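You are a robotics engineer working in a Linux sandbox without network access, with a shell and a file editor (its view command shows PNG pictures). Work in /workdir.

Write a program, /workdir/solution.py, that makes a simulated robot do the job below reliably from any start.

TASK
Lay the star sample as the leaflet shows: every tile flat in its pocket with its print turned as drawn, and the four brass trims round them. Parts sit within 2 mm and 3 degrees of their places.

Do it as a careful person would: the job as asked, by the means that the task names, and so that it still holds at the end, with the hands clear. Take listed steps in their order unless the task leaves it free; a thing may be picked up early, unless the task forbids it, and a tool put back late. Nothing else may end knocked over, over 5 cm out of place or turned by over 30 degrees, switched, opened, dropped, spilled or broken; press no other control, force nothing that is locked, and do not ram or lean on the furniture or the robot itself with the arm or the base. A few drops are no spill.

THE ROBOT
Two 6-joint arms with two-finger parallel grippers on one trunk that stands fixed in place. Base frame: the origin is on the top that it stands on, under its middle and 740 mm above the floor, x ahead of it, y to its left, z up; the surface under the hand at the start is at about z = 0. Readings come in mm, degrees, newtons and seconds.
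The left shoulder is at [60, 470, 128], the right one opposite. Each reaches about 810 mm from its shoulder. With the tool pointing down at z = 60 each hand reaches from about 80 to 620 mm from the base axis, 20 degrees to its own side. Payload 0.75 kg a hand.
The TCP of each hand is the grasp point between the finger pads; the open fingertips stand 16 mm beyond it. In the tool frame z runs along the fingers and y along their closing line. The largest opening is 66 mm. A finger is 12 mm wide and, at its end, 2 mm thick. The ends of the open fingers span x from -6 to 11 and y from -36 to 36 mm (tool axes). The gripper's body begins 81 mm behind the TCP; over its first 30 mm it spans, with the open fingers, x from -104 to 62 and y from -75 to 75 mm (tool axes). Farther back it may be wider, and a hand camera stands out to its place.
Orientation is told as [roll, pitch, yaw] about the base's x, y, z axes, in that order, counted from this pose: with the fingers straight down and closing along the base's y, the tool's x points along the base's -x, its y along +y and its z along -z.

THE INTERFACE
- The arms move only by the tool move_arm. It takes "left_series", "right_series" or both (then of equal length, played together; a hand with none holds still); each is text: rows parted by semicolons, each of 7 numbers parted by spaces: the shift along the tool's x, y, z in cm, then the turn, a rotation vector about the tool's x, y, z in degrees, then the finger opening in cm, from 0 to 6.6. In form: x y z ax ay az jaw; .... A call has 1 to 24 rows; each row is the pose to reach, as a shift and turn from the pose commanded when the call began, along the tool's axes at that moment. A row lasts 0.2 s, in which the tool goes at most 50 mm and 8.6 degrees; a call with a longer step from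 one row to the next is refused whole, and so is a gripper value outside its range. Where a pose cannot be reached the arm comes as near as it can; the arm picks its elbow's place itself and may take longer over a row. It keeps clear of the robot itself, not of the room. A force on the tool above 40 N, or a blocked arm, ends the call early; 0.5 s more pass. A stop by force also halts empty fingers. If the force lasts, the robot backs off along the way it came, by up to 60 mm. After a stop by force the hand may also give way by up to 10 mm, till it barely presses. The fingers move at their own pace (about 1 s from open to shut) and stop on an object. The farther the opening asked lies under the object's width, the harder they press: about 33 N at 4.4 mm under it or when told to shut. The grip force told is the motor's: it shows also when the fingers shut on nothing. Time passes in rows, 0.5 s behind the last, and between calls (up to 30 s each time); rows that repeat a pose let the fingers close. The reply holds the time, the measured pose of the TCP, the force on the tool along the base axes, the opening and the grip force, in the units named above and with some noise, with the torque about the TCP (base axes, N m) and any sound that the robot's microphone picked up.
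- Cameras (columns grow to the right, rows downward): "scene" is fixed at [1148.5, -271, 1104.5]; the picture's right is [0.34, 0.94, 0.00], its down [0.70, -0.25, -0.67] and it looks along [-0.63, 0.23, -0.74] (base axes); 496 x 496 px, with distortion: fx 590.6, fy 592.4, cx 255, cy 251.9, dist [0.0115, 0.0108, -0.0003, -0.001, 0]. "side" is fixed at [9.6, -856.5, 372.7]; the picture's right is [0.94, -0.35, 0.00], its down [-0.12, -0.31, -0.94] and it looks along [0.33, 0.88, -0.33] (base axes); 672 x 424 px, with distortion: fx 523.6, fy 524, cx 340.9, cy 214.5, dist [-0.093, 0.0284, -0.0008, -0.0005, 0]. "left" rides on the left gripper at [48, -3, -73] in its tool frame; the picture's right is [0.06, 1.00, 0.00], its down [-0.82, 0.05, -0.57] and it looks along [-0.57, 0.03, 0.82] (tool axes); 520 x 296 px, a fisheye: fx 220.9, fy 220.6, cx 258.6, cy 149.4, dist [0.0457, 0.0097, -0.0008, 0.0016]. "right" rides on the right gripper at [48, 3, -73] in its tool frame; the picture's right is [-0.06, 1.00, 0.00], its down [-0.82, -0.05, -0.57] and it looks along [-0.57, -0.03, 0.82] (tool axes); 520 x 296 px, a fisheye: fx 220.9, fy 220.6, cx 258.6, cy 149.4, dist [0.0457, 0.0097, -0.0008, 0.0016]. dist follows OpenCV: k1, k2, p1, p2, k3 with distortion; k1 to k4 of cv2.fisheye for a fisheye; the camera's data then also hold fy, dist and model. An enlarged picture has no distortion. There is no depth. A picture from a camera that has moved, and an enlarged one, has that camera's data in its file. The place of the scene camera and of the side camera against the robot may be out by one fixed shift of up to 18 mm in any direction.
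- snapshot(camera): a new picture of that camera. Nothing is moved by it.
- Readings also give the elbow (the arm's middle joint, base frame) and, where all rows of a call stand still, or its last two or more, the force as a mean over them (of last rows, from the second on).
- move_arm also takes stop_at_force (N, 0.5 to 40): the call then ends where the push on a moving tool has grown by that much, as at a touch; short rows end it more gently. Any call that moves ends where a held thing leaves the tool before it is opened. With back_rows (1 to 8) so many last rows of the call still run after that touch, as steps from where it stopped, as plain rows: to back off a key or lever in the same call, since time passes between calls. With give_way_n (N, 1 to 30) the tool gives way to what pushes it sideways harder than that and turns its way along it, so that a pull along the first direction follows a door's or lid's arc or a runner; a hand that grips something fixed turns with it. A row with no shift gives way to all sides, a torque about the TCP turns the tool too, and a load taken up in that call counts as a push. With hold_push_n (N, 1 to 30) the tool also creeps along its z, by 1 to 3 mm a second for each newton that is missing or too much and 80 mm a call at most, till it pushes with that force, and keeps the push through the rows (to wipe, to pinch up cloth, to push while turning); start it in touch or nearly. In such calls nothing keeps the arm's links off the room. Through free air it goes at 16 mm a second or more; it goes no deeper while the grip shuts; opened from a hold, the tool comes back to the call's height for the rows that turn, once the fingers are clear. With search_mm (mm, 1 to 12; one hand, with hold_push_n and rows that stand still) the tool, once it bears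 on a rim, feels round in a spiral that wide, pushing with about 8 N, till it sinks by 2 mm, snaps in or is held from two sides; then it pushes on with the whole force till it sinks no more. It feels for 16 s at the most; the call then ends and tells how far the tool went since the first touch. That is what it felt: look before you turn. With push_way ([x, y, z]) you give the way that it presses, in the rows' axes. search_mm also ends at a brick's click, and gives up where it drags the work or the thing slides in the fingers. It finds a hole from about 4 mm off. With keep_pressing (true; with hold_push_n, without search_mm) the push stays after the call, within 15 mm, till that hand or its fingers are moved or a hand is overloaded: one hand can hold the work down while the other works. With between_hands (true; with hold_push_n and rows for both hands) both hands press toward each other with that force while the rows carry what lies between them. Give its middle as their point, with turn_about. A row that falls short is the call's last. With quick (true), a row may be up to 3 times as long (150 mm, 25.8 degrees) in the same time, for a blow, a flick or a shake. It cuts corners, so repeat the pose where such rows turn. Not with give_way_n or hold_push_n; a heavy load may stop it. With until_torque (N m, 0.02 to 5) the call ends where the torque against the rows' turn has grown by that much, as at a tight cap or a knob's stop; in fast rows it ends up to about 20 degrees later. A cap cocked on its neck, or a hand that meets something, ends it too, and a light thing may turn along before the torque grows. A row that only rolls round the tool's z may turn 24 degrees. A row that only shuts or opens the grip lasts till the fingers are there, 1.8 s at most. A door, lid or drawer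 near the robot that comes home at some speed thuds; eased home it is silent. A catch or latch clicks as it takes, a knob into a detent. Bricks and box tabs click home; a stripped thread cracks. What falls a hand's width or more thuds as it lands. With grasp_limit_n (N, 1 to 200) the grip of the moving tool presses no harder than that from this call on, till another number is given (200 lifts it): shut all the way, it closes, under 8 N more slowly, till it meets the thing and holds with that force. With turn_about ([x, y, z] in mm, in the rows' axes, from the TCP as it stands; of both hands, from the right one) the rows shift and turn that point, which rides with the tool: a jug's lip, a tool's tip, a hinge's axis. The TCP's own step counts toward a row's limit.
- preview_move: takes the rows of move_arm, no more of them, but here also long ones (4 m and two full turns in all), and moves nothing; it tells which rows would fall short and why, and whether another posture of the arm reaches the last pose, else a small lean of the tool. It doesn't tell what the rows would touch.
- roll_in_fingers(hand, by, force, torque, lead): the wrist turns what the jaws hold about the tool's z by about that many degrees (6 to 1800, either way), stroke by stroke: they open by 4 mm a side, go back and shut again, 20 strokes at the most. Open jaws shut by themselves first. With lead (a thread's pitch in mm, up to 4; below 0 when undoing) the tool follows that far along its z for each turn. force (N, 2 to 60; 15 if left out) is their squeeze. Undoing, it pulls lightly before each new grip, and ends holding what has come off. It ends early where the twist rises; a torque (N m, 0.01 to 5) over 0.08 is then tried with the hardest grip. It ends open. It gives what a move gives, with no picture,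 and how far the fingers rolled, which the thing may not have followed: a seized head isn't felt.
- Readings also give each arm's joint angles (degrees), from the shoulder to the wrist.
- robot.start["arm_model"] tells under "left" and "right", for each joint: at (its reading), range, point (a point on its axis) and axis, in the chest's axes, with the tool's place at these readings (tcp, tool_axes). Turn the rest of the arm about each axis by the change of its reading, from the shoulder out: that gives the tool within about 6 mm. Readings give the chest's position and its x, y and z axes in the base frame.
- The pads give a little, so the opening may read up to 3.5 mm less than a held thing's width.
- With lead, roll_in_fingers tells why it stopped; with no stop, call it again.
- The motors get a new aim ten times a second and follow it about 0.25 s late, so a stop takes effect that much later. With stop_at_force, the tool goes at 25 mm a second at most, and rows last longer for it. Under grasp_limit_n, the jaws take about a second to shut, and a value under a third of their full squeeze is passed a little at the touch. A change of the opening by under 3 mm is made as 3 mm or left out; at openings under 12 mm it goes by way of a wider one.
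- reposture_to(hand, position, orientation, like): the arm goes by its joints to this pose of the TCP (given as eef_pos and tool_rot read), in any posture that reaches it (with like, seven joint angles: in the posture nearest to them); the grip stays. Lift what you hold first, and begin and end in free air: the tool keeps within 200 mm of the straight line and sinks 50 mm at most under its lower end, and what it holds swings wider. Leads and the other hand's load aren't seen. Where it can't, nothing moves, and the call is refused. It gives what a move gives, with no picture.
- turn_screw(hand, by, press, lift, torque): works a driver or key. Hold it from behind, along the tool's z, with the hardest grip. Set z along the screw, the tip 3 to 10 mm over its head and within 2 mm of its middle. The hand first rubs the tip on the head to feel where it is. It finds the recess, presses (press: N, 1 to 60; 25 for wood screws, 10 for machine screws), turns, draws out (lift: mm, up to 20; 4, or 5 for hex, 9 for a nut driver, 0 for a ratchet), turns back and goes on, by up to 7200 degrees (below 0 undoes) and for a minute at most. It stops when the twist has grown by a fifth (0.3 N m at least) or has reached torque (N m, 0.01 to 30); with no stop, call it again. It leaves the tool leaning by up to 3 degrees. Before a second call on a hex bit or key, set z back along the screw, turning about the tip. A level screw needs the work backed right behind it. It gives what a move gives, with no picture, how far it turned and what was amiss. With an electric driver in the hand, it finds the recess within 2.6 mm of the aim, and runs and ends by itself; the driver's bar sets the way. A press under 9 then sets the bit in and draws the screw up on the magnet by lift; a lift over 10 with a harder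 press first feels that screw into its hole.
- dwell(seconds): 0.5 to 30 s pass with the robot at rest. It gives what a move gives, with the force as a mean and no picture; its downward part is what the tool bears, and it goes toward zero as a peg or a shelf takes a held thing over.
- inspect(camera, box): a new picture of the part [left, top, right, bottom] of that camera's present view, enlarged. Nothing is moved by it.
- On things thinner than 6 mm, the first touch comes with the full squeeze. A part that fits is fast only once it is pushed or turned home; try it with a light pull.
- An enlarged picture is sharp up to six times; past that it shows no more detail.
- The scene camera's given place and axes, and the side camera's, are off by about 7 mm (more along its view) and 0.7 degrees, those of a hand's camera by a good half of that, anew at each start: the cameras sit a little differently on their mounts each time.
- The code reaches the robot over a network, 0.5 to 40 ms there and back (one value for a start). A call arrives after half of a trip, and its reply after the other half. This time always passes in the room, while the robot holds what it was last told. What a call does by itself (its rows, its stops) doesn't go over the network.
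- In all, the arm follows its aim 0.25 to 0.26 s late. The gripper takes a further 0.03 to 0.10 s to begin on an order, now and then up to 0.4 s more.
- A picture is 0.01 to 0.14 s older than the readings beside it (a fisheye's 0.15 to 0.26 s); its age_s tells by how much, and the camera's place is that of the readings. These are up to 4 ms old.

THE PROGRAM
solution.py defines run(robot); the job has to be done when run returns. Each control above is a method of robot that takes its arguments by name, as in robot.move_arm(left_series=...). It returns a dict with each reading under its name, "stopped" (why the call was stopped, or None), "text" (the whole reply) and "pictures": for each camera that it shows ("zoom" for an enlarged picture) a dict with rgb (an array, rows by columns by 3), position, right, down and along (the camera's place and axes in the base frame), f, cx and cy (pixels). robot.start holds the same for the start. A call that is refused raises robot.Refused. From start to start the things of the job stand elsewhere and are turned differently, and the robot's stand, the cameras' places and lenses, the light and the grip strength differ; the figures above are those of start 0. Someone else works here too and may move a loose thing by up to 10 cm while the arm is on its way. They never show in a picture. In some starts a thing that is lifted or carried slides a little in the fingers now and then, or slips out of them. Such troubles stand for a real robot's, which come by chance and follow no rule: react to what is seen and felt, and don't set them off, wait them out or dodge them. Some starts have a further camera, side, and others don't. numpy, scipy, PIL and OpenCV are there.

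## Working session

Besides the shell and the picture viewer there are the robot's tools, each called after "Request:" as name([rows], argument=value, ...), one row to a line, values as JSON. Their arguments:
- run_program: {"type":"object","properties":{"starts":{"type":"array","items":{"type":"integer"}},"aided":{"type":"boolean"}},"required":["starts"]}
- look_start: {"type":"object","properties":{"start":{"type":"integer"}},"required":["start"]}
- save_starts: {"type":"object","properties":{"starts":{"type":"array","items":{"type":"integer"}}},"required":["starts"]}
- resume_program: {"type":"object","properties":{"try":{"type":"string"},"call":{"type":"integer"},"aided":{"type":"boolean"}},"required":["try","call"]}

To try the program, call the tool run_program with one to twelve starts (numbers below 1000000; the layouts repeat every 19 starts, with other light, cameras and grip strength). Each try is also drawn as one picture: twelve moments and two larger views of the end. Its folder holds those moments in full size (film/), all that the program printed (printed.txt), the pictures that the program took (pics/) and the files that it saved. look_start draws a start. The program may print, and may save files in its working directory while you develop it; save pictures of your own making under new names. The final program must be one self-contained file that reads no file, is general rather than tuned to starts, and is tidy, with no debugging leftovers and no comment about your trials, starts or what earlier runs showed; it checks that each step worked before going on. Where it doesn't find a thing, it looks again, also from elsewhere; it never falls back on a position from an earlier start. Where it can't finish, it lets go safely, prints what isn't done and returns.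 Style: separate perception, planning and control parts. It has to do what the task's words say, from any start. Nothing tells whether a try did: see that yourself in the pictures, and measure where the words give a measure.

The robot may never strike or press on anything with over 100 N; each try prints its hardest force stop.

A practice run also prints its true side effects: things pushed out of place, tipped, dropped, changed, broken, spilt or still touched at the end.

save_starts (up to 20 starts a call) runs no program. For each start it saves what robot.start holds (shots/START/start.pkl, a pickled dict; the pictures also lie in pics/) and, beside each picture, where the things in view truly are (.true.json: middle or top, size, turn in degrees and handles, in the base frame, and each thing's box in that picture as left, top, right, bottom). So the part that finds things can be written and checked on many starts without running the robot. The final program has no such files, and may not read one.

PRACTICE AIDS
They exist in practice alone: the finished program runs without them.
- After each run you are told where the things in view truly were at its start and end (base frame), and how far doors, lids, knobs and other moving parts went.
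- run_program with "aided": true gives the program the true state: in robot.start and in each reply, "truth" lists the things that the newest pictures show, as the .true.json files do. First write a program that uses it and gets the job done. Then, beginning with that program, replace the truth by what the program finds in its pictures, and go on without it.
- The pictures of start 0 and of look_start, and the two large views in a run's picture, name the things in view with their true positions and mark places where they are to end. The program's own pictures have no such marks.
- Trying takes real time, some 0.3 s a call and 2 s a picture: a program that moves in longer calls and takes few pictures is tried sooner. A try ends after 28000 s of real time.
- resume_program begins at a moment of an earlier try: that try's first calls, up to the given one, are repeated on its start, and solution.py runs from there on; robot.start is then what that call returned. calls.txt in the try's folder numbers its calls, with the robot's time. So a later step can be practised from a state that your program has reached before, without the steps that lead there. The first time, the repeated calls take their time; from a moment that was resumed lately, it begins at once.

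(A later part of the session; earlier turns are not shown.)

Request:
run_program(starts=[1,3,10,13])

```text
start 1: the program ran to its end; ended at 730 s after 573 calls; force stops 0; side effects: none; picture: runs/019_start1/film.png
truly, at the start (base frame, mm): tile setting grid middle [317.0, 12.0, 10.0], turned -84.0 degrees; point tile middle [235.0, 223.0, 18.0], turned -180.0 degrees; point tile middle [307.0, 223.0, 18.0], turned 1.0 degrees; point tile middle [379.0, 223.0, 18.0], turned 177.0 degrees; corner tile middle [451.0, 224.0, 18.0], turned 2.0 degrees; point tile middle [234.0, 301.0, 18.0], turned -90.0 degrees; centre tile middle [306.0, 301.0, 18.0], turned 93.0 degrees; centre tile middle [378.0, 301.0, 18.0], turned -176.0 degrees; centre tile middle [450.0, 302.0, 18.0], turned 88.0 degrees; point tile middle [232.0, -192.0, 18.0], turned 0.0 degrees; point tile middle [304.0, -192.0, 18.0], turned 89.0 degrees; corner tile middle [376.0, -192.0, 18.0], turned 178.0 degrees; corner tile middle [448.0, -192.0, 18.0], turned 92.0 degrees; centre tile middle [232.0, -270.0, 18.0], turned 177.0 degrees; point tile middle [304.0, -270.0, 18.0], turned 180.0 degrees; corner tile middle [376.0, -270.0, 18.0], turned 87.0 degrees
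truly, at the end (base frame, mm): tile setting grid middle [317.0, 12.0, 10.0], turned -84.0 degrees; point tile middle [282.0, 89.0, 20.0], turned 6.0 degrees; point tile middle [393.0, 47.0, 20.0], turned -84.0 degrees; point tile middle [335.0, 94.0, 20.0], turned 96.0 degrees; corner tile middle [387.0, 99.0, 20.0], turned 6.0 degrees; point tile middle [234.0, 30.0, 20.0], turned -174.0 degrees; centre tile middle [340.0, 42.0, 20.0], turned 6.0 degrees; centre tile middle [287.0, 36.0, 20.0], turned 96.0 degrees; centre tile middle [346.0, -12.0, 20.0], turned -84.0 degrees; point tile middle [240.0, -23.0, 20.0], turned 96.0 degrees; point tile middle [399.0, -6.0, 20.0], turned 6.0 degrees; corner tile middle [246.0, -75.0, 20.0], turned -174.0 degrees; corner tile middle [404.0, -59.0, 20.0], turned -84.0 degrees; centre tile middle [294.0, -17.0, 20.0], turned -174.0 degrees; point tile middle [299.0, -70.0, 20.0], turned -84.0 degrees; corner tile middle [229.0, 83.0, 20.0], turned 6.0 degrees
9] 0.2px depth 4.3 grid 0.94 [ 0.06 -0.16 -0.06  0.06]
[522 p225 t652]    seated 0.98 [ 0.03  0.27  0.24 -0.15 -0.14  0.17] grid 0.87 [-0.78 -0.14 -1.1   0.12]
[522 p225 t652] right the corner tile of step 5 at (79, -80) mm from the grid's middle from [ 444.65 -189.58   18.98] yaw 90 lean 10 gap 7.0 slot yaw -83
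[526 p226 t663]    above part 0.75 [ 3.13  3.94 -7.33  0.  ] z 11.6 tilt 0.1
[528 p227 t665]       miss [-0.05 -3.14 -6.6  -0.23  0.31 -0.31] part 0.89 [ 0.4  -0.66 -1.41  0.05] z 10.2 tilt 1.3
[530 p228 t667]       miss [-0.9  -0.92 -2.33  0.14  0.82 -0.04] part 0.95 [-0.44 -0.09  0.    0.06] z 10.2 tilt 2.2
[532 p229 t668]       miss [-0.31 -2.54 -4.83 -0.13  0.31 -0.12] part 0.97 [-0.16  0.12 -0.03  0.02] z 10.2 tilt 2.2
[534 p230 t670]       miss [ 0.96 -0.37  1.8  -0.04  0.52 -0.18] part 0.95 [ 0.32  0.22  0.15 -0.03] z 10.4 tilt 2.2
[536 p231 t671]       miss [-1.12  0.19 -1.53  0.34  0.83 -0.25] part 0.98 [ 0.03 -0.31 -0.01 -0.01] z 10.4 tilt 2.1
[538 p232 t672]       miss [-0.1  -0.64  0.41 -0.05  0.62 -0.19] part 1.00 [-0.25 -0.04 -0.58  0.02] z 9.8 tilt 2.1
[539 p232 t674]    gripped 49.1
[541 p233 t676]    lifted held 0.94 [ 0.06 -0.23 -0.64  0.05] 1.6px depth 6.9
[545 p234 t686]    over held 0.96 [-0.    0.14 -0.52 -0.27] 1.3px depth 7.2 grid 0.94 [0.6  0.76 1.13 0.01]
[547 p235 t689]       miss [-1.97 -1.02 -5.81 -0.35  0.5  -0.06] held 0.96 [-0.18  0.02 -0.18 -0.77] 1.1px depth 6.9 grid 0.87 [ 0.33  0.06  0.22 -0.04]
[549 p236 t691]       miss [ 0.31  1.36  1.95 -0.23  0.43 -0.07] held 1.00 [-0.2   0.01 -0.22 -0.92] 1.2px depth 6.9 grid 0.85 [-0.51 -0.08  0.26 -0.02]
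[551 p237 t692]       miss [ 0.11  1.42 -1.53 -0.64  0.79 -0.01] held 1.00 [-0.17 -0.02 -0.26 -0.89] 1.3px depth 7.0 grid 0.88 [ 0.69 -0.38 -0.08  0.  ]
[553 p238 t693]       miss [ 0.15  0.78  1.87 -0.98  0.9   0.03] held 1.00 [-0.16 -0.02 -0.26 -0.87] 1.2px depth 7.0 grid 0.87 [-0.31  0.37 -0.14 -0.09]
[555 p239 t694]       miss [ 0.66  0.97  1.68 -0.95  0.6   0.08] held 1.00 [-0.16 -0.02 -0.26 -0.86] 1.2px depth 7.0 grid 0.88 [ 0.03  0.01 -0.1   0.03]
[557 p240 t696]       miss [ 0.02 -0.03 -0.81 -1.05  0.82 -0.04] held 1.00 [-0.17 -0.02 -0.25 -0.86] 1.2px depth 7.0 grid 0.90 [-0.27  0.06  0.38  0.03]
[560 p241 t699]    seated 0.98 [ 0.07 -0.52  0.22  1.12  0.33 -0.46] grid 0.88 [ 0.22  0.   -0.5   0.04]
[565 p242 t712] trimview left
[567 p243 t714] trimview left
[570 p244 t723] trimview right
[572 p245 t725] trimview right
cpu 20 s, sim 730 s, calls 574, pictures 246

start 3: the program ran to its end; ended at 157 s after 97 calls; force stops 0; side effects: none; picture: runs/019_start3/film.png
truly, at the start (base frame, mm): tile setting grid middle [316.0, 15.0, 10.0], turned -84.0 degrees; point tile middle [232.0, 212.0, 18.0], turned -180.0 degrees; point tile middle [304.0, 212.0, 18.0], turned 1.0 degrees; point tile middle [376.0, 212.0, 18.0], turned 177.0 degrees; corner tile middle [448.0, 212.0, 18.0], turned 2.0 degrees; point tile middle [232.0, 290.0, 18.0], turned -90.0 degrees; centre tile middle [304.0, 290.0, 18.0], turned 93.0 degrees; centre tile middle [376.0, 290.0, 18.0], turned -176.0 degrees; centre tile middle [448.0, 290.0, 18.0], turned 88.0 degrees; point tile middle [232.0, -192.0, 18.0], turned 0.0 degrees; point tile middle [304.0, -192.0, 18.0], turned 89.0 degrees; corner tile middle [376.0, -192.0, 18.0], turned 178.0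 degrees; corner tile middle [448.0, -192.0, 18.0], turned 92.0 degrees; centre tile middle [232.0, -270.0, 18.0], turned 177.0 degrees; point tile middle [304.0, -270.0, 18.0], turned 180.0 degrees; corner tile middle [376.0, -270.0, 18.0], turned 87.0 degrees
truly, at the end (base frame, mm): tile setting grid middle [316.0, 15.0, 10.0], turned -84.0 degrees; point tile middle [232.0, 212.0, 18.0], turned -180.0 degrees; point tile middle [304.0, 212.0, 18.0], turned 1.0 degrees; point tile middle [376.0, 212.0, 18.0], turned 177.0 degrees; corner tile middle [448.0, 212.0, 18.0], turned 2.0 degrees; point tile middle [232.0, 290.0, 18.0], turned -90.0 degrees; centre tile middle [340.0, 45.0, 20.0], turned 6.0 degrees; centre tile middle [358.0, 197.0, 30.0], turned -145.0 degrees; centre tile middle [448.0, 290.0, 18.0], turned 88.0 degrees; point tile middle [232.0, -192.0, 18.0], turned 0.0 degrees; point tile middle [304.0, -192.0, 18.0], turned 89.0 degrees; corner tile middle [376.0, -192.0, 18.0], turned 178.0 degrees; corner tile middle [448.0, -192.0, 18.0], turned 92.0 degrees; centre tile middle [292.0, -13.0, 20.0], turned -174.0 degrees; point tile middle [304.0, -270.0, 18.0], turned 180.0 degrees; corner tile middle [376.0, -270.0, 18.0], turned 87.0 degrees
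 p20 t98]       miss [ 0.41  0.43  0.97 -0.78 -0.12 -0.06] held 0.99 [-0.1   0.04  0.18 -0.11] 0.3px depth 6.0 grid 0.97 [ 0.4  -0.24  0.19  0.01]
[57 p21 t101]    seated 0.98 [ 0.06  0.31 -0.2   0.98  0.1   0.13] grid 0.99 [-0.18  0.83  0.07  0.09]
[57 p21 t101] left the centre tile of step 2 at (26, 26) mm from the grid's middle from [307.48 292.    13.81] yaw 0 lean 0 gap 7.0 slot yaw -174
[61 p22 t112]    above part 0.92 [-0.6  -1.77 -1.56  0.01] z 12.2 tilt 0.8
[63 p23 t114]       miss [-2.85  0.4  -5.1   0.36  0.14  0.06] part 0.80 [-0.38 -0.18 -1.5  -0.04] z 10.7 tilt 0.9
[65 p24 t116]       miss [ 0.83 -0.03  0.58  0.9   0.04 -0.06] part 0.82 [ 0.01 -0.3  -0.08  0.02] z 10.7 tilt 0.8
[67 p25 t117]       miss [-0.54  0.42 -3.31  0.43  0.2  -0.05] part 0.79 [-0.15  0.03  0.09 -0.02] z 10.8 tilt 0.9
[69 p26 t119]       miss [ 0.3  -0.16 -0.18  0.64  0.4  -0.07] part 0.85 [-0.15  0.05 -0.17 -0.06] z 10.6 tilt 0.3
[70 p26 t120]    gripped 49.3
[72 p27 t123]    lifted held 0.90 [-0.25 -0.27  0.01 -0.5 ] 1.6px depth 5.7
[74 p28 t127]    over held 1.00 [ 0.68  0.26 -0.94 -0.19] 3.1px depth 6.7 grid 1.00 [ 1.38 -0.02  0.58  0.09]
[76 p29 t129]       miss [-0.7   1.49 -1.76  0.2  -0.06  0.1 ] held 0.99 [-0.03 -0.    0.03 -0.06] 0.1px depth 6.6 grid 0.99 [-0.23  0.57 -0.14  0.01]
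[78 p30 t131]       miss [0.1  0.2  0.69 0.9  0.08 0.02] held 0.99 [-0.04 -0.02  0.05 -0.08] 0.2px depth 6.6 grid 0.98 [-0.05 -0.25 -0.2   0.1 ]
[81 p31 t134]    seated 0.94 [ 0.18  0.14 -0.15 -1.47  0.19  0.17] grid 1.00 [-0.27  0.41  0.14 -0.09]
[81 p31 t134] left the centre tile of step 2 at (26, -27) mm from the grid's middle from [378.61 291.36  15.13] yaw 0 lean 10 gap 7.0 slot yaw 96
[85 p32 t143]    above part 0.93 [ 0.68  0.51 -3.87 -0.36] z 11.3 tilt 0.6
[87 p33 t145]       miss [-3.71  3.44 -6.83  0.31  0.37  0.24] part 0.95 [-0.56 -0.06 -0.24 -0.14] z 11.0 tilt 0.2
[89 p34 t146]       miss [ 0.09  0.1  -0.33 -0.04  0.32  0.29] part 1.00 [ 0.19 -0.05 -0.32  0.02] z 10.7 tilt 0.3
[91 p35 t148]       miss [-1.47  1.15 -5.03  0.06  0.53  0.17] part 0.94 [ 0.15 -0.15  0.18  0.06] z 10.9 tilt 0.3
[93 p36 t150]       miss [-0.54  0.16  0.14  0.06  1.03 -0.16] part 0.94 [ 0.02  0.02 -0.11 -0.09] z 10.8 tilt 0.5
[94 p36 t151]    gripped 49.3
[96 p37 t153]    lifted held 0.97 [ 0.18  0.07 -0.09  0.09] 0.8px depth 5.8
[97 p37 t157] MISHAP stopped in row 12 (left hand): the held thing left the tool; the commanded pose is now the measured one
cpu 5 s, sim 157 s, calls 98, pictures 38

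start 10: the program ran to its end; ended at 744 s after 595 calls; force stops 0; side effects: none; picture: runs/019_start10/film.png
truly, at the start (base frame, mm): tile setting grid middle [320.0, 2.0, 10.0], turned -91.0 degrees; point tile middle [222.0, 191.0, 18.0], turned -132.0 degrees; point tile middle [304.0, 212.0, 18.0], turned 1.0 degrees; point tile middle [376.0, 212.0, 18.0], turned 177.0 degrees; corner tile middle [448.0, 212.0, 18.0], turned 2.0 degrees; point tile middle [232.0, 290.0, 18.0], turned -90.0 degrees; centre tile middle [304.0, 290.0, 18.0], turned 93.0 degrees; centre tile middle [376.0, 290.0, 18.0], turned -176.0 degrees; centre tile middle [448.0, 290.0, 18.0], turned 88.0 degrees; point tile middle [231.0, -195.0, 18.0], turned 1.0 degrees; point tile middle [303.0, -193.0, 18.0], turned 90.0 degrees; corner tile middle [375.0, -191.0, 18.0], turned 179.0 degrees; corner tile middle [447.0, -189.0, 18.0], turned 94.0 degrees; centre tile middle [233.0, -273.0, 18.0], turned 179.0 degrees; point tile middle [305.0, -271.0, 18.0], turned -179.0 degrees; corner tile middle [377.0, -269.0, 18.0], turned 88.0 degrees
truly, at the end (base frame, mm): tile setting grid middle [320.0, 2.0, 10.0], turned -91.0 degrees; point tile middle [295.0, 82.0, 20.0], turned -1.0 degrees; point tile middle [400.0, 28.0, 20.0], turned -91.0 degrees; point tile middle [347.0, 82.0, 20.0], turned 89.0 degrees; corner tile middle [400.0, 81.0, 20.0], turned -1.0 degrees; point tile middle [240.0, 30.0, 20.0], turned 179.0 degrees; centre tile middle [294.0, -24.0, 20.0], turned 179.0 degrees; centre tile middle [346.0, 28.0, 20.0], turned -1.0 degrees; centre tile middle [293.0, 29.0, 20.0], turned 90.0 degrees; point tile middle [399.0, -26.0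, 20.0], turned -1.0 degrees; point tile middle [292.0, -77.0, 20.0], turned -91.0 degrees; corner tile middle [239.0, -77.0, 20.0], turned -1.0 degrees; corner tile middle [242.0, 82.0, 20.0], turned -91.0 degrees; centre tile middle [346.0, -24.0, 20.0], turned -91.0 degrees; point tile middle [345.0, -78.0, 20.0], turned 180.0 degrees; corner tile middle [398.0, -79.0, 20.0], turned -91.0 degrees
1 ] z 11.8 tilt 0.2
[547 p233 t678]       miss [-1.86 -2.56 -4.93 -0.7   0.76 -0.15] part 1.00 [ 0.03 -0.33 -0.31  0.01] z 11.5 tilt 0.3
[549 p234 t680]       miss [-1.48 -0.89 -0.62 -0.5   0.94 -0.13] part 1.00 [-0.17 -0.08  0.03 -0.02] z 11.5 tilt 0.4
[551 p235 t682]       miss [-0.84 -0.55 -0.62 -1.    1.33 -0.34] part 1.00 [ 0.16  0.1  -0.12 -0.  ] z 11.4 tilt 0.4
[553 p236 t683]       miss [-0.5  -0.29 -0.56 -1.    1.23 -0.35] part 1.00 [0.03 0.07 0.06 0.05] z 11.4 tilt 0.4
[554 p236 t684]    gripped 49.0
[556 p237 t686]    lifted held 0.98 [ 0.1   0.03 -0.17  0.23] 0.3px depth 4.8
[559 p238 t696]    over held 0.89 [-0.87  0.22  0.42 -0.2 ] 2.8px depth 4.1 grid 0.89 [ 0.84  0.   -0.26 -0.07]
[561 p239 t698]       miss [-3.66 -0.92 -9.77 -0.74  0.31  0.31] held 0.96 [ 0.07 -0.04 -0.08  0.15] 0.2px depth 4.2 grid 0.97 [ 0.25 -0.04  0.5   0.02]
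[563 p240 t700]       miss [-2.19  0.75 -5.89 -0.03 -0.2   0.22] held 0.94 [ 0.09 -0.03 -0.09  0.15] 0.2px depth 4.2 grid 0.86 [ 0.15 -0.01 -0.02 -0.02]
[565 p241 t701]       miss [ 0.39  2.14  0.14 -0.04 -0.73 -0.24] held 0.96 [ 0.13 -0.04 -0.15  0.37] 0.3px depth 4.3 grid 0.88 [-0.    0.02  0.28  0.07]
[567 p242 t702]       miss [-0.9  -0.22 -0.52 -0.73 -0.38 -0.14] held 0.98 [ 0.11 -0.05 -0.13  0.3 ] 0.2px depth 4.3 grid 0.91 [ 0.1  -0.32  0.1  -0.02]
[569 p243 t704]       miss [-2.31  0.49 -7.02 -0.3  -0.02 -0.05] held 0.94 [ 0.14 -0.06 -0.15  0.3 ] 0.4px depth 4.3 grid 0.89 [-0.17 -0.03 -0.    0.02]
[571 p244 t706]       miss [-0.31 -0.28 -1.98  0.06 -0.24 -0.26] held 0.98 [ 0.68 -0.07 -0.71 -0.8 ] 2.0px depth 5.0 grid 0.90 [ 0.22  0.23 -0.05 -0.02]
[573 p245 t706]       miss [ 1.37  1.11  2.18  0.13 -0.59 -0.16] held 0.98 [ 0.06  0.03 -0.14 -0.49] 0.4px depth 5.2 grid 0.88 [0.04 0.23 0.17 0.02]
[575 p246 t708]       miss [-1.28 -0.68 -1.72 -0.12 -0.11  0.24] held 0.75 [-0.32 -0.01  0.25  0.36] 0.8px depth 4.7 grid 0.91 [-0.37 -1.03 -0.52 -0.07]
[577 p247 t708]       miss [ 0.59 -1.01  0.85 -0.38 -0.44 -0.07] held 1.00 [-0.53 -0.01  0.49  0.9 ] 1.4px depth 4.4 grid 0.86 [0.62 0.71 0.31 0.  ]
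[579 p248 t709]       miss [ 0.09  0.38  0.67  0.07 -0.39  0.14] held 1.00 [ 0.    0.05 -0.08 -0.43] 0.5px depth 5.1 grid 0.88 [-0.53  0.01 -0.01  0.01]
[582 p249 t712]    seated 1.00 [ 0.19 -0.64  0.65 -0.93 -0.88  0.14] grid 0.97 [-0.59 -0.86 -0.95  0.08]
[587 p250 t726] trimview left
[589 p251 t729] trimview left
[592 p252 t737] trimview right
[594 p253 t739] trimview right
cpu 20 s, sim 744 s, calls 596, pictures 254

start 13: the program ran to its end; ended at 705 s after 550 calls; force stops 0; side effects: none; picture: runs/019_start13/film.png
truly, at the start (base frame, mm): tile setting grid middle [254.0, 59.0, 10.0], turned 173.0 degrees; point tile middle [232.0, 262.0, 18.0], turned -180.0 degrees; point tile middle [304.0, 262.0, 18.0], turned 1.0 degrees; point tile middle [376.0, 262.0, 18.0], turned 177.0 degrees; corner tile middle [448.0, 262.0, 18.0], turned 2.0 degrees; point tile middle [232.0, 340.0, 18.0], turned -90.0 degrees; centre tile middle [304.0, 340.0, 18.0], turned 93.0 degrees; centre tile middle [376.0, 340.0, 18.0], turned -176.0 degrees; centre tile middle [448.0, 340.0, 18.0], turned 88.0 degrees; point tile middle [232.0, -142.0, 18.0], turned 0.0 degrees; point tile middle [304.0, -142.0, 18.0], turned 89.0 degrees; corner tile middle [376.0, -142.0, 18.0], turned 178.0 degrees; corner tile middle [448.0, -142.0, 18.0], turned 92.0 degrees; centre tile middle [232.0, -220.0, 18.0], turned 177.0 degrees; point tile middle [304.0, -220.0, 18.0], turned 180.0 degrees; corner tile middle [376.0, -220.0, 18.0], turned 87.0 degrees
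truly, at the end (base frame, mm): tile setting grid middle [254.0, 59.0, 10.0], turned 173.0 degrees; point tile middle [336.0, 76.0, 20.0], turned -97.0 degrees; point tile middle [238.0, 141.0, 20.0], turned -7.0 degrees; point tile middle [289.0, 135.0, 20.0], turned 83.0 degrees; corner tile middle [342.0, 129.0, 20.0], turned -6.0 degrees; point tile middle [178.0, 94.0, 20.0], turned 173.0 degrees; centre tile middle [277.0, 29.0, 20.0], turned -97.0 degrees; centre tile middle [231.0, 88.0, 20.0], turned 83.0 degrees; centre tile middle [284.0, 82.0, 20.0], turned -7.0 degrees; point tile middle [171.0, 42.0, 20.0], turned 83.0 degrees; point tile middle [330.0, 23.0, 20.0], turned -6.0 degrees; corner tile middle [324.0, -30.0, 20.0], turned 173.0 degrees; corner tile middle [166.0, -10.0, 20.0], turned -7.0 degrees; centre tile middle [224.0, 35.0, 20.0], turned 173.0 degrees; point tile middle [271.0, -24.0, 20.0], turned 173.0 degrees; corner tile middle [185.0, 148.0, 20.0], turned 173.0 degrees
 miss [ 0.5   0.25 -0.71 -0.06 -0.73 -0.32] held 0.98 [-0.09 -0.08  0.12 -0.09] 0.4px depth 5.4 grid 0.86 [-0.1  -0.09 -0.21 -0.05]
[503 p215 t637]    seated 1.00 [ 0.54  0.13  0.44  0.47 -0.2  -0.03] grid 0.93 [-0.39 -0.44  0.02  0.07]
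[503 p215 t637] right the corner tile of step 5 at (-80, -79) mm from the grid's middle from [ 439.23 -146.89   18.96] yaw 90 lean 0 gap 7.0 slot yaw -7
[506 p216 t642]    above part 1.00 [ 3.65  3.45 -7.64 -0.2 ] z 11.3 tilt 1.0
[508 p217 t644]       miss [-1.6  -3.18 -7.81 -0.46  0.64 -0.28] part 1.00 [ 0.01  0.15 -0.1   0.09] z 11.2 tilt 1.2
[510 p218 t646]       miss [-0.7  -0.28  0.47 -0.1   0.95 -0.07] part 1.00 [ 0.16 -0.11  0.14  0.  ] z 11.4 tilt 1.2
[512 p219 t648]       miss [ 2.3  -0.9  -3.77  0.02 -0.16 -0.14] part 0.98 [ 0.03 -0.08  0.19 -0.01] z 11.5 tilt 1.1
[514 p220 t650]       miss [-0.24  0.13  0.54 -0.02  0.74 -0.07] part 1.00 [-0.25 -0.18 -0.21 -0.08] z 11.3 tilt 1.0
[515 p220 t650]    gripped 49.0
[517 p221 t653]    lifted held 1.00 [-0.03 -0.02  0.14 -0.22] 0.2px depth 6.1
[521 p222 t662]    over held 0.98 [ 0.11 -0.18 -0.08 -0.13] 1.4px depth 6.2 grid 0.90 [ 0.32  0.24  0.48 -0.08]
[523 p223 t665]       miss [-2.02 -2.6  -6.85 -0.94  0.05 -0.04] held 0.98 [ 0.07 -0.17 -0.15 -0.21] 1.3px depth 6.2 grid 0.98 [-0.68 -0.36 -0.36  0.01]
[525 p224 t666]       miss [-0.1  -1.11 -2.11 -1.01 -0.33  0.1 ] held 0.98 [ 0.09 -0.15 -0.21 -0.28] 1.2px depth 6.2 grid 0.97 [ 0.09 -0.34  0.03 -0.  ]
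[527 p225 t668]       miss [-1.43  0.95 -4.24  0.12 -0.15  0.23] held 0.98 [ 0.06 -0.15 -0.21 -0.3 ] 1.1px depth 6.3 grid 0.89 [-0.01  0.22  0.04  0.01]
[529 p226 t670]       miss [ 0.71  0.76  0.12 -0.44 -0.47 -0.12] held 1.00 [ 0.07 -0.14 -0.22 -0.36] 1.0px depth 6.2 grid 0.81 [-0.03  0.05 -0.31 -0.01]
[531 p227 t671]       miss [ 0.02  1.03  0.18 -0.35 -0.26 -0.21] held 1.00 [ 0.08 -0.14 -0.23 -0.32] 1.0px depth 6.3 grid 0.82 [ 0.45 -0.18 -0.08  0.09]
[533 p228 t672]       miss [ 0.5   0.75  0.18 -0.36 -0.32 -0.04] held 1.00 [ 0.07 -0.14 -0.23 -0.31] 1.1px depth 6.3 grid 0.83 [-0.47  0.17 -0.   -0.07]
[535 p229 t673]       miss [ 0.47  0.62  0.13 -0.4  -0.33 -0.04] held 1.00 [ 0.07 -0.14 -0.22 -0.34] 1.1px depth 6.3 grid 0.82 [ 0.03  0.03  0.05 -0.  ]
[538 p230 t676]    seated 0.97 [ 0.31  0.31  0.41 -0.43  0.62 -0.21] grid 0.94 [ 0.08 -0.09  0.09 -0.03]
[542 p231 t688] trimview left
[544 p232 t690] trimview left
[547 p233 t698] trimview right
[549 p234 t701] trimview right
cpu 20 s, sim 705 s, calls 551, pictures 235
```

```bash
cd /workdir && ls && wc -l src/*.py
```

```text
__pycache__
dev
pics
runs
shots
solution.py
src
start0
view
   83 src/a_common.py
  149 src/b_shapes.py
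  208 src/c_fit.py
  176 src/d_find.py
   92 src/e_kin.py
  143 src/f_plan.py
  122 src/g_arm.py
  152 src/h_bench.py
  176 src/i_job.py
 1301 total
```

```bash
cd /workdir && cat src/a_common.py src/b_shapes.py src/c_fit.py
```

```text
"""Lay the star sample: sixteen tiles into the setting grid, then the four brass trims round them.

The arms are soft and their readings are degrees off, so every grasp and every setting-down is steered
by the hand's own camera: edge models of the grid, the parts and the fingers are fitted to each picture.
Lengths are in mm, angles in degrees; a pose is a 4 x 4 matrix, a twist a shift and a rotation vector.
"""
import copy
import itertools

import cv2
import numpy as np
from scipy.optimize import least_squares, linear_sum_assignment
from scipy.spatial.transform import Rotation

# ======================================================================================================
# Geometry
# ======================================================================================================

TOOL_DOWN = np.diag([-1.0, 1.0, -1.0])


def pose(position=(0, 0, 0), turn=(0, 0, 0)):
    """The pose with this position and this rotation vector."""
    result = np.eye(4)
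    result[:3, :3] = cv2.Rodrigues(np.radians(np.asarray(turn, float)))[0]
    result[:3, 3] = position
    return result


def frame(position, axes):
    """The pose with this position whose axes are the given columns."""
    result = np.eye(4)
    result[:3, :3] = Rotation.from_matrix(axes).as_matrix()
    result[:3, 3] = position
    return result


def tool_pose(position, yaw=0.0, lean=0.0):
    """A tool that points down, turned by yaw and leaning about its closing line."""
    return pose(position, (0, 0, yaw)) @ frame((0, 0, 0), TOOL_DOWN) @ pose(turn=(0, lean, 0))


def inverse(a):
    return np.linalg.inv(a)


def carry(a, points):
    return np.asarray(points, float) @ a[:3, :3].T + a[:3, 3]


def twist_between(a, b):
    """The twist, in the outer axes and about a's origin, that takes a to b."""
    turn = Rotation.from_matrix(b[:3, :3] @ a[:3, :3].T).as_rotvec()
    return np.r_[b[:3, 3] - a[:3, 3], np.degrees(turn)]


def twisted(a, twist):
    result = pose(turn=twist[3:]) @ a
    result[:3, 3] = a[:3, 3] + twist[:3]
    return result


def raised(a, height):
    return pose((0, 0, height)) @ a


def yaw_of(a):
    return np.degrees(np.arctan2(a[1, 0], a[0, 0]))


def tilt_of(a):
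    return np.degrees(np.arccos(np.clip(abs(a[2, 2]), 0, 1)))


def wrapped(angle, period=360.0):
    return (angle + period / 2) % period - period / 2


def unit(vectors):
    vectors = np.asarray(vectors, float)
    return vectors / (np.linalg.norm(vectors, axis=-1, keepdims=True) + 1e-12)


# ======================================================================================================
# What the things look like
# ======================================================================================================

TILE_SIDE, TILE_HEIGHT, TILE_FACE, TILE_CHAMFER = 50.0, 12.0, 24.9, 0.7
TRIM_LENGTH, TRIM_WIDTH, TRIM_HEIGHT = 234.0, 10.0, 20.0
BOARD_TOP = 12.0
PITCH, FLOOR, RIB_TOP, RIM_TOP, RIM_INNER, RIM_OUTER = 53.0, 14.0, 17.9, 20.0, 120.0, 130.0
FINGERTIP, FULL_OPENING = np.array([2.7, 0.0, 16.0]), 66.0


class Shape:
    """Sample points on a thing's edges, the spots that tell its faces' colours, and its corners.

    An edge shows where exactly one of its two faces is turned to the camera; an edge with a single
    face shows whenever that face does. Its paint says what lies on its inner side.
    """

    def __init__(self, corners=()):
        self.corners = np.array(corners, float).reshape(-1, 3)
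        self.point, self.along, self.inward, self.first, self.second = (np.zeros((0, 3)) for _ in range(5))
        self.paint = np.zeros(0, "U8")
        self.spots = {}

    def add_edge(self, start, end, inside, paint, first, second=(0, 0, 0), step=3.0, margin=2.0):
        start, end = np.array(start, float), np.array(end, float)
        length, along = np.linalg.norm(end - start), unit(end - start)
        count = max(2, int((length - 2 * margin) / step) + 1)
        points = start + np.linspace(margin, length - margin, count)[:, None] * along
        inward = inside - start - along * np.dot(inside - start, along)
        self.point = np.vstack([self.point, points])
        for name, value in (("along", along), ("inward", unit(inward)), ("first", first), ("second", second)):
            setattr(self, name, np.vstack([getattr(self, name), np.tile(value, (count, 1))]))
        self.paint = np.append(self.paint, [paint] * count)

    def add_top(self, outline, paint, **spacing):
        """The edges round a level, convex patch of one colour."""
        outline = np.array(outline, float)
        for start, end in zip(outline, np.roll(outline, -1, 0)):
            self.add_edge(start, end, outline.mean(0), paint, (0, 0, 1), **spacing)
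        self.spots[paint] = np.vstack([outline.mean(0) + k * (outline - outline.mean(0)) for k in (0.15, 0.3, 0.45)])

    def add_bar(self, start, end, paint, **spacing):
        """The long edges of a convex bar, given by the outlines of its two ends."""
        start, end = np.array(start, float), np.array(end, float)
        middle = (start.mean(0) + end.mean(0)) / 2
        normals = unit(np.cross(np.roll(start, -1, 0) - start, end - start))
        normals *= np.sign(((start - middle) * normals).sum(1))[:, None]
        for k in range(len(start)):
            self.add_edge(start[k], end[k], middle, paint, normals[k - 1], normals[k], **spacing)


def tile_shape(kind):
    """A tile about the middle of its underside; the light half has its right angle at (+x, +y).

    The print runs down over a small chamfer, so its outline lies a little under the top.
    """
    a, b, h, low = TILE_SIDE / 2, TILE_FACE, TILE_HEIGHT, TILE_HEIGHT - TILE_CHAMFER
    shape = Shape(list(itertools.product((-a, a), (-a, a), (0, h))))
    if kind == "corner":
        shape.add_top([(b, b, low), (-b, b, low), (-b, -b, low), (b, -b, low)], "light")
        shape.spots["light"] = np.array([(x * r, y * r, h) for x in (-1, 1) for y in (-1, 1) for r in (13, 16, 19)])
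    else:
        shape.add_top([(b, b, low), (-b, b, low), (b, -b, low)], "light", margin=4.0)
        shape.add_top([(-b, -b, low), (b, -b, low), (-b, b, low)], "navy", margin=4.0)
        shape.point[np.abs(shape.point[:, :2].sum(1)) < 0.1, 2] = h
    return shape


def trim_shape():
    """A trim about the middle of its underside: it runs along x and has its long side at +y."""
    a, w, h = TRIM_LENGTH / 2, TRIM_WIDTH / 2, TRIM_HEIGHT
    end = np.array([(a, w, 0), (a, w, h), (a - 2 * w, -w, h), (a - 2 * w, -w, 0)])
    shape = Shape(np.vstack([end, end * (-1, 1, 1)]))
    shape.add_bar(end, end * (-1, 1, 1), "brass", step=4.0)
    for sign in (1, -1):
        outline, mitre = end * (sign, 1, 1), unit((sign, -1, 0))
        for k, beside in enumerate([(0, 1, 0), (0, 0, 1), (0, -1, 0), (0, 0, -1)]):
            shape.add_edge(outline[k], outline[(k + 1) % 4], np.array([sign * (a - 3 * w), 0, h / 2]), "brass",
                           mitre, beside, step=2.0)
    return shape


def grid_shape():
    """The setting grid about the middle of its underside: green ribs between the pockets and a green rim."""
    shape = Shape()
    rib = [(-1.0, FLOOR), (0.0, RIB_TOP), (1.0, FLOOR)]
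    rim = [(RIM_INNER, FLOOR), (RIM_INNER, 18.0), (RIM_INNER + 2, RIM_TOP), (RIM_OUTER, RIM_TOP), (RIM_OUTER, FLOOR)]
    for order in ([0, 1, 2], [1, 0, 2]):
        for line, cell in itertools.product(range(-2, 3), range(-2, 2)):
            ends = [np.array([(line * PITCH + u, v * PITCH, z) for u, z in rib])[:, order] for v in (cell, cell + 1)]
            shape.add_bar(*ends, "rib", step=5.0, margin=7.0)
        for sign in (1, -1):
            ends = [np.array([(sign * u, v, z) for u, z in rim])[:, order] for v in (-112, 112)]
            shape.add_bar(*ends, "rim", step=5.0)
    return shape


def finger_points(opening, sign, points):
    """Points on one finger, given from the middle of its inner end, in the tool's axes."""
    return FINGERTIP + (np.array(points, float) + (0, opening / 2, 0)) * (1, sign, 1)


def finger_shape(opening):
    """The outline of both fingers' ends as the hand's camera sees them."""
    shape = Shape()
    for sign in (1, -1):
        near, far, far_up, back, back_up, inside = finger_points(
            opening, sign, [(5, 0, 0), (-5, 0, 0), (-19, 3.8, -40), (5, 1.6, 0), (13.1, 19.2, -40), (0, 5, -20)])
        shape.add_edge(near, far, inside, "dark", (0, 0, -1), step=0.7, margin=1.5)
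        shape.add_edge(far, far_up, inside, "dark", (0, 0, -1), step=2.0, margin=3.0)
        shape.add_edge(back, back_up, inside, "dark", (0, 0, -1), step=2.0)
    return shape


def finger_corners(opening):
    """The corners of a convex solid round each finger."""
    solid = [(5, 0, 0), (-5, 0, 0), (5, 2, 0), (-5, 2, 0), (-32, 7, -76), (-32, 30, -76), (18, 7, -62), (18, 30, -62)]
    return [finger_points(opening, sign, solid) for sign in (1, -1)]


SHAPES = {"centre": tile_shape("centre"), "point": tile_shape("point"), "corner": tile_shape("corner"),
          "trim": trim_shape(), "grid": grid_shape()}


class Thing:
    """A thing of some kind and where it is believed to be."""

    def __init__(self, kind, place, shape=None):
        self.kind, self.pose, self.shape = kind, place, shape or SHAPES[kind]

    @property
    def position(self):
        return self.pose[:3, 3]

    @property
    def corners(self):
        return carry(self.pose, self.shape.corners)

    @property
    def top(self):
        return self.corners[:, 2].max()

    def distance(self, points):
        """How far the nearest of the points is from the box round this thing."""
        local, corners = carry(inverse(self.pose), points), self.shape.corners
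        return np.linalg.norm(local - np.clip(local, corners.min(0), corners.max(0)), axis=1).min()


# ======================================================================================================
# Perception: fitting edge models to a picture
# ======================================================================================================

class View:
    """One picture of a hand's camera, with where the tool is believed to have been."""

    def __init__(self, picture, mount, tool, opening, white=(1.0, 1.0, 1.0)):
        self.rgb = cv2.GaussianBlur(picture["rgb"].astype(np.float32), (0, 0), 0.7) / np.float32(white)
        self.focus, self.middle = picture["f"], np.array([picture["cx"], picture["cy"]], float)
        self.size = np.array(self.rgb.shape[1::-1])
        self.mount, self.tool, self.opening = mount, tool, opening
        self.riders = finger_corners(opening)

    @property
    def camera(self):
        return self.tool @ self.mount

    def in_camera(self, points):
        camera = self.camera
        return (points - camera[:3, 3]) @ camera[:3, :3]

    def project(self, points):
        local = self.in_camera(points)
        return local[..., :2] / np.maximum(local[..., 2:], 1.0) * self.focus + self.middle

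    def sample(self, pixels, image=None):
        pixels = pixels.astype(np.float32)
        return cv2.remap(self.rgb if image is None else image, pixels[..., 0], pixels[..., 1], cv2.INTER_LINEAR,
                         borderMode=cv2.BORDER_REPLICATE)

    def cover(self, things, margin=4):
        """Per pixel, the height of the highest thing that shows there; what rides on the tool is above all."""
        cover = np.zeros(self.rgb.shape[:2], np.float32)
        solids = [(corners[:, 2].max(), corners) for corners in (thing.corners for thing in things) if len(corners)]
        solids += [(1e4, carry(self.tool, corners)) for corners in self.riders]
        for height, corners in sorted(solids, key=lambda solid: solid[0]):
            corners = self.before_camera(corners)
            if len(corners) > 2:
                outline = cv2.convexHull(self.project(corners).round().astype(np.int32))
                cv2.fillConvexPoly(cover, outline, float(height))
        return cv2.dilate(cover, np.ones((2 * margin + 1,) * 2, np.uint8))

    def before_camera(self, corners, nearest=8.0):
        """The corners of that part of a convex solid which lies before the camera."""
        depth = self.in_camera(corners)[:, 2] - nearest
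        cuts = [corners[i] + (corners[j] - corners[i]) * depth[i] / (depth[i] - depth[j])
                for i in np.flatnonzero(depth > 0) for j in np.flatnonzero(depth <= 0)]
        return np.vstack([corners[depth > 0], *cuts])

    def shows(self, points, cover, height):
        """Which of the points are in the picture and not behind anything higher than height."""
        pixels = self.project(points)
        inside = (self.in_camera(points)[..., 2] > 15) & ((pixels > 4) & (pixels < self.size - 5)).all(-1)
        column, row = np.moveaxis(np.clip(pixels, 0, self.size - 1).astype(int), -1, 0)
        return inside & (cover[row, column] <= height)

    def colours(self, points, cover, height):
        """The colours of those points that show."""
        points = points[self.shows(points, cover, height)]
        return self.sample(self.project(points)[None])[0] if len(points) else np.zeros((0, 3))


def greenness(colours):
    return colours[..., 1] - colours[..., 0]


def yellowness(colours):
    return np.log((colours[..., 1] + 6) / (colours[..., 2] + 6))


def colour_change(difference):
    """The size of a difference of colours, where a change of brightness alone, as by shading, counts little."""
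    return np.linalg.norm(difference - 0.7 * difference.mean(-1, keepdims=True), axis=-1)


def edge_signals(colours, paint, face_colour):
    """Along each search line: a signal that rises into the paint, and how well each spot matches it."""
    level = colours.mean((1, 2))[:, None] + 12
    if paint in ("rib", "rim"):
        signal = 2 * greenness(colours) / level
        return signal, np.clip((2 * colours[..., 1] - 2 * colours[..., ::2].max(2)) / level / 0.2, 0.05, 1)
    if paint == "dark":
        signal = -(colours.mean(2) + 2 * np.ptp(colours, axis=2)) / level
        return signal, np.ones_like(signal)
    if paint == "brass":
        signal = yellowness(colours)
        return signal, np.clip((signal - 0.45) / 0.3, 0.05, 1)
    signal = -1.6 * colour_change(np.log((colours + 8) / (face_colour + 8)))
    return signal, 1 / (1 + (signal / 0.25) ** 2)


class Edges:
    """Where the edges of one thing were found in a picture, searching reach pixels to either side."""

    def __init__(self, view, thing, cover, reach, paints=None):
        shape, turn = thing.shape, thing.pose[:3, :3]
        height = thing.top + 2.5 if len(shape.corners) else 1.0
        points = carry(thing.pose, shape.point)
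        sight = (view.camera[:3, 3] - points) @ turn
        use = ((shape.first * sight).sum(1) > 0) != ((shape.second * sight).sum(1) > 0)
        use &= view.shows(points, cover, height)
        if paints:
            use &= np.isin(shape.paint, paints)
        points, paint = points[use], shape.paint[use]
        pixels = view.project(points)
        along = unit(view.project(points + shape.along[use] @ turn.T) - pixels)
        across = along[:, ::-1] * (-1, 1)
        across *= np.sign(((view.project(points + shape.inward[use] @ turn.T) - pixels) * across).sum(1))[:, None]
        offset, strength = np.zeros(len(points)), np.zeros(len(points))
        for name in set(paint):
            rows = paint == name
            colour = face_colour(view, thing, name, cover, height) if name in shape.spots else 0.0
            if colour is not None:
                offset[rows], strength[rows] = self.search(view, pixels[rows], across[rows], name, colour, reach)
        found = strength > 0.03
        self.expected = len(points)
        self.index = np.flatnonzero(use)[found]
        self.across, self.pixels = across[found], (pixels + offset[:, None] * across)[found]
        self.thing, self.view = thing, view

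    @staticmethod
    def search(view, pixels, across, paint, colour, reach):
        step = 0.5 if reach < 8 else 1.0
        span = np.arange(-reach - 3, reach + 3.01, step)
        lines = pixels[:, None] + span[:, None] * across[:, None]
        colours = np.mean([view.sample(lines + k * across[:, None, ::-1] * (-1, 1)) for k in (-3, -1, 1, 3)], 0)
        signal, match = edge_signals(colours, paint, colour)
        one = int(1 / step)
        rise = (np.roll(signal, -one, 1) - np.roll(signal, one, 1)) / 2
        score = np.minimum(rise, 0.1 + rise / 4) * np.roll(match, -2 * one, 1) / (1 + 0.5 * (span / reach) ** 2)
        score[:, np.abs(span) > reach] = -1
        rows, best = np.arange(len(pixels)), score.argmax(1)
        strength = score[rows, best]
        change = colour_change(np.roll(colours, -one, 1) - np.roll(colours, one, 1))
        for _ in range(one):
            best = best + np.argmax([change[rows, best + k] for k in (-1, 0, 1)], 0) - 1
        before, peak, after = (change[rows, best + k] for k in (-1, 0, 1))
        fraction = np.clip((before - after) / np.minimum(before - 2 * peak + after, -1e-9) / 2, -1, 1)
        return span[best] + step * fraction, strength

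    def errors(self):
        """The edges' distances from the model in pixels, and how these change as the points move."""
        view = self.view
        points = carry(self.thing.pose, self.thing.shape.point[self.index])
        local = view.in_camera(points)
        slope = np.c_[self.across, -(self.across * local[:, :2]).sum(1) / local[:, 2]] * view.focus / local[:, 2:]
        return ((view.project(points) - self.pixels) * self.across).sum(1), slope @ view.camera[:3, :3].T, points

    def count(self, tolerance=1.2):
        return int((np.abs(self.errors()[0]) < tolerance).sum())

    def share(self, tolerance=1.2):
        """The share of the expected edge points that were found where the model has them."""
        return self.count(tolerance) / max(self.expected, 8)


def face_colour(view, thing, paint, cover, height):
    colours = view.colours(carry(thing.pose, thing.shape.spots[paint]), cover, height)
    return np.median(colours, 0) if len(colours) else None


def narrowing(reach):
    """Search widths in pixels, from reach down to the finest."""
    return np.geomspace(max(reach, 3.0), 2.0, int(np.log(max(reach, 3.0) / 2) / 0.45) + 2)


def stiffness(shift, turn, axes=np.eye(3)):
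    """The inverse covariance of a pose with these standard deviations along and about the given axes."""
    both = np.kron(np.eye(2), axes)
    return both @ np.diag(np.r_[np.broadcast_to(shift, 3), np.broadcast_to(turn, 3)] ** -2.0) @ both.T


def fit(view, things, reaches, tool=None, free=None, others=(), paints=None):
    """Move the view's tool and the free things till the things' edges match the picture.

    tool is the stiffness with which the tool keeps its pose (None: it is fixed); free maps a thing to
    its expected pose and the stiffness about that. others only hide things. Returns each thing's Edges.
    """
    free = free or {}
    priors = [(view.tool, stiffness(1e-3, 1e-3) if tool is None else tool), *free.values()]
    slot = {thing: 6 * (k + 1) for k, thing in enumerate(free)}
    for reach in reaches:
        cover = view.cover([*things, *others])
        found = {thing: Edges(view, thing, cover, reach, paints) for thing in things}
        for scale in np.array([0.6, 0.3, 0.15, 0.15]) * reach:
            size = 6 * len(priors)
            matrix, pull = np.zeros((size, size)), np.zeros(size)
            for k, (now, (expected, spring)) in enumerate(zip([view.tool, *(t.pose for t in free)], priors)):
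                matrix[6 * k:6 * k + 6, 6 * k:6 * k + 6] = spring
                pull[6 * k:6 * k + 6] = spring @ twist_between(now, expected)
            for thing, edges in found.items():
                error, slope, points = edges.errors()
                rows = np.zeros((len(error), size))
                rows[:, :6] = -np.c_[slope, np.radians(np.cross(points - view.tool[:3, 3], slope))]
                if thing in slot:
                    rows[:, slot[thing]:slot[thing] + 6] = np.c_[slope, np.radians(np.cross(points - thing.position, slope))]
                weight = 1 / (1 + (error / max(scale, 0.5)) ** 2) ** 2 / max(scale, 1.0) ** 2
                matrix += rows.T @ (rows * weight[:, None])
                pull -= rows.T @ (weight * error)
            step = np.linalg.solve(matrix, pull)
            view.tool = twisted(view.tool, step[:6])
            for thing, k in slot.items():
                thing.pose = twisted(thing.pose, step[k:k + 6])
                found[thing].certainty = matrix[k:k + 6, k:k + 6]
    return found
```

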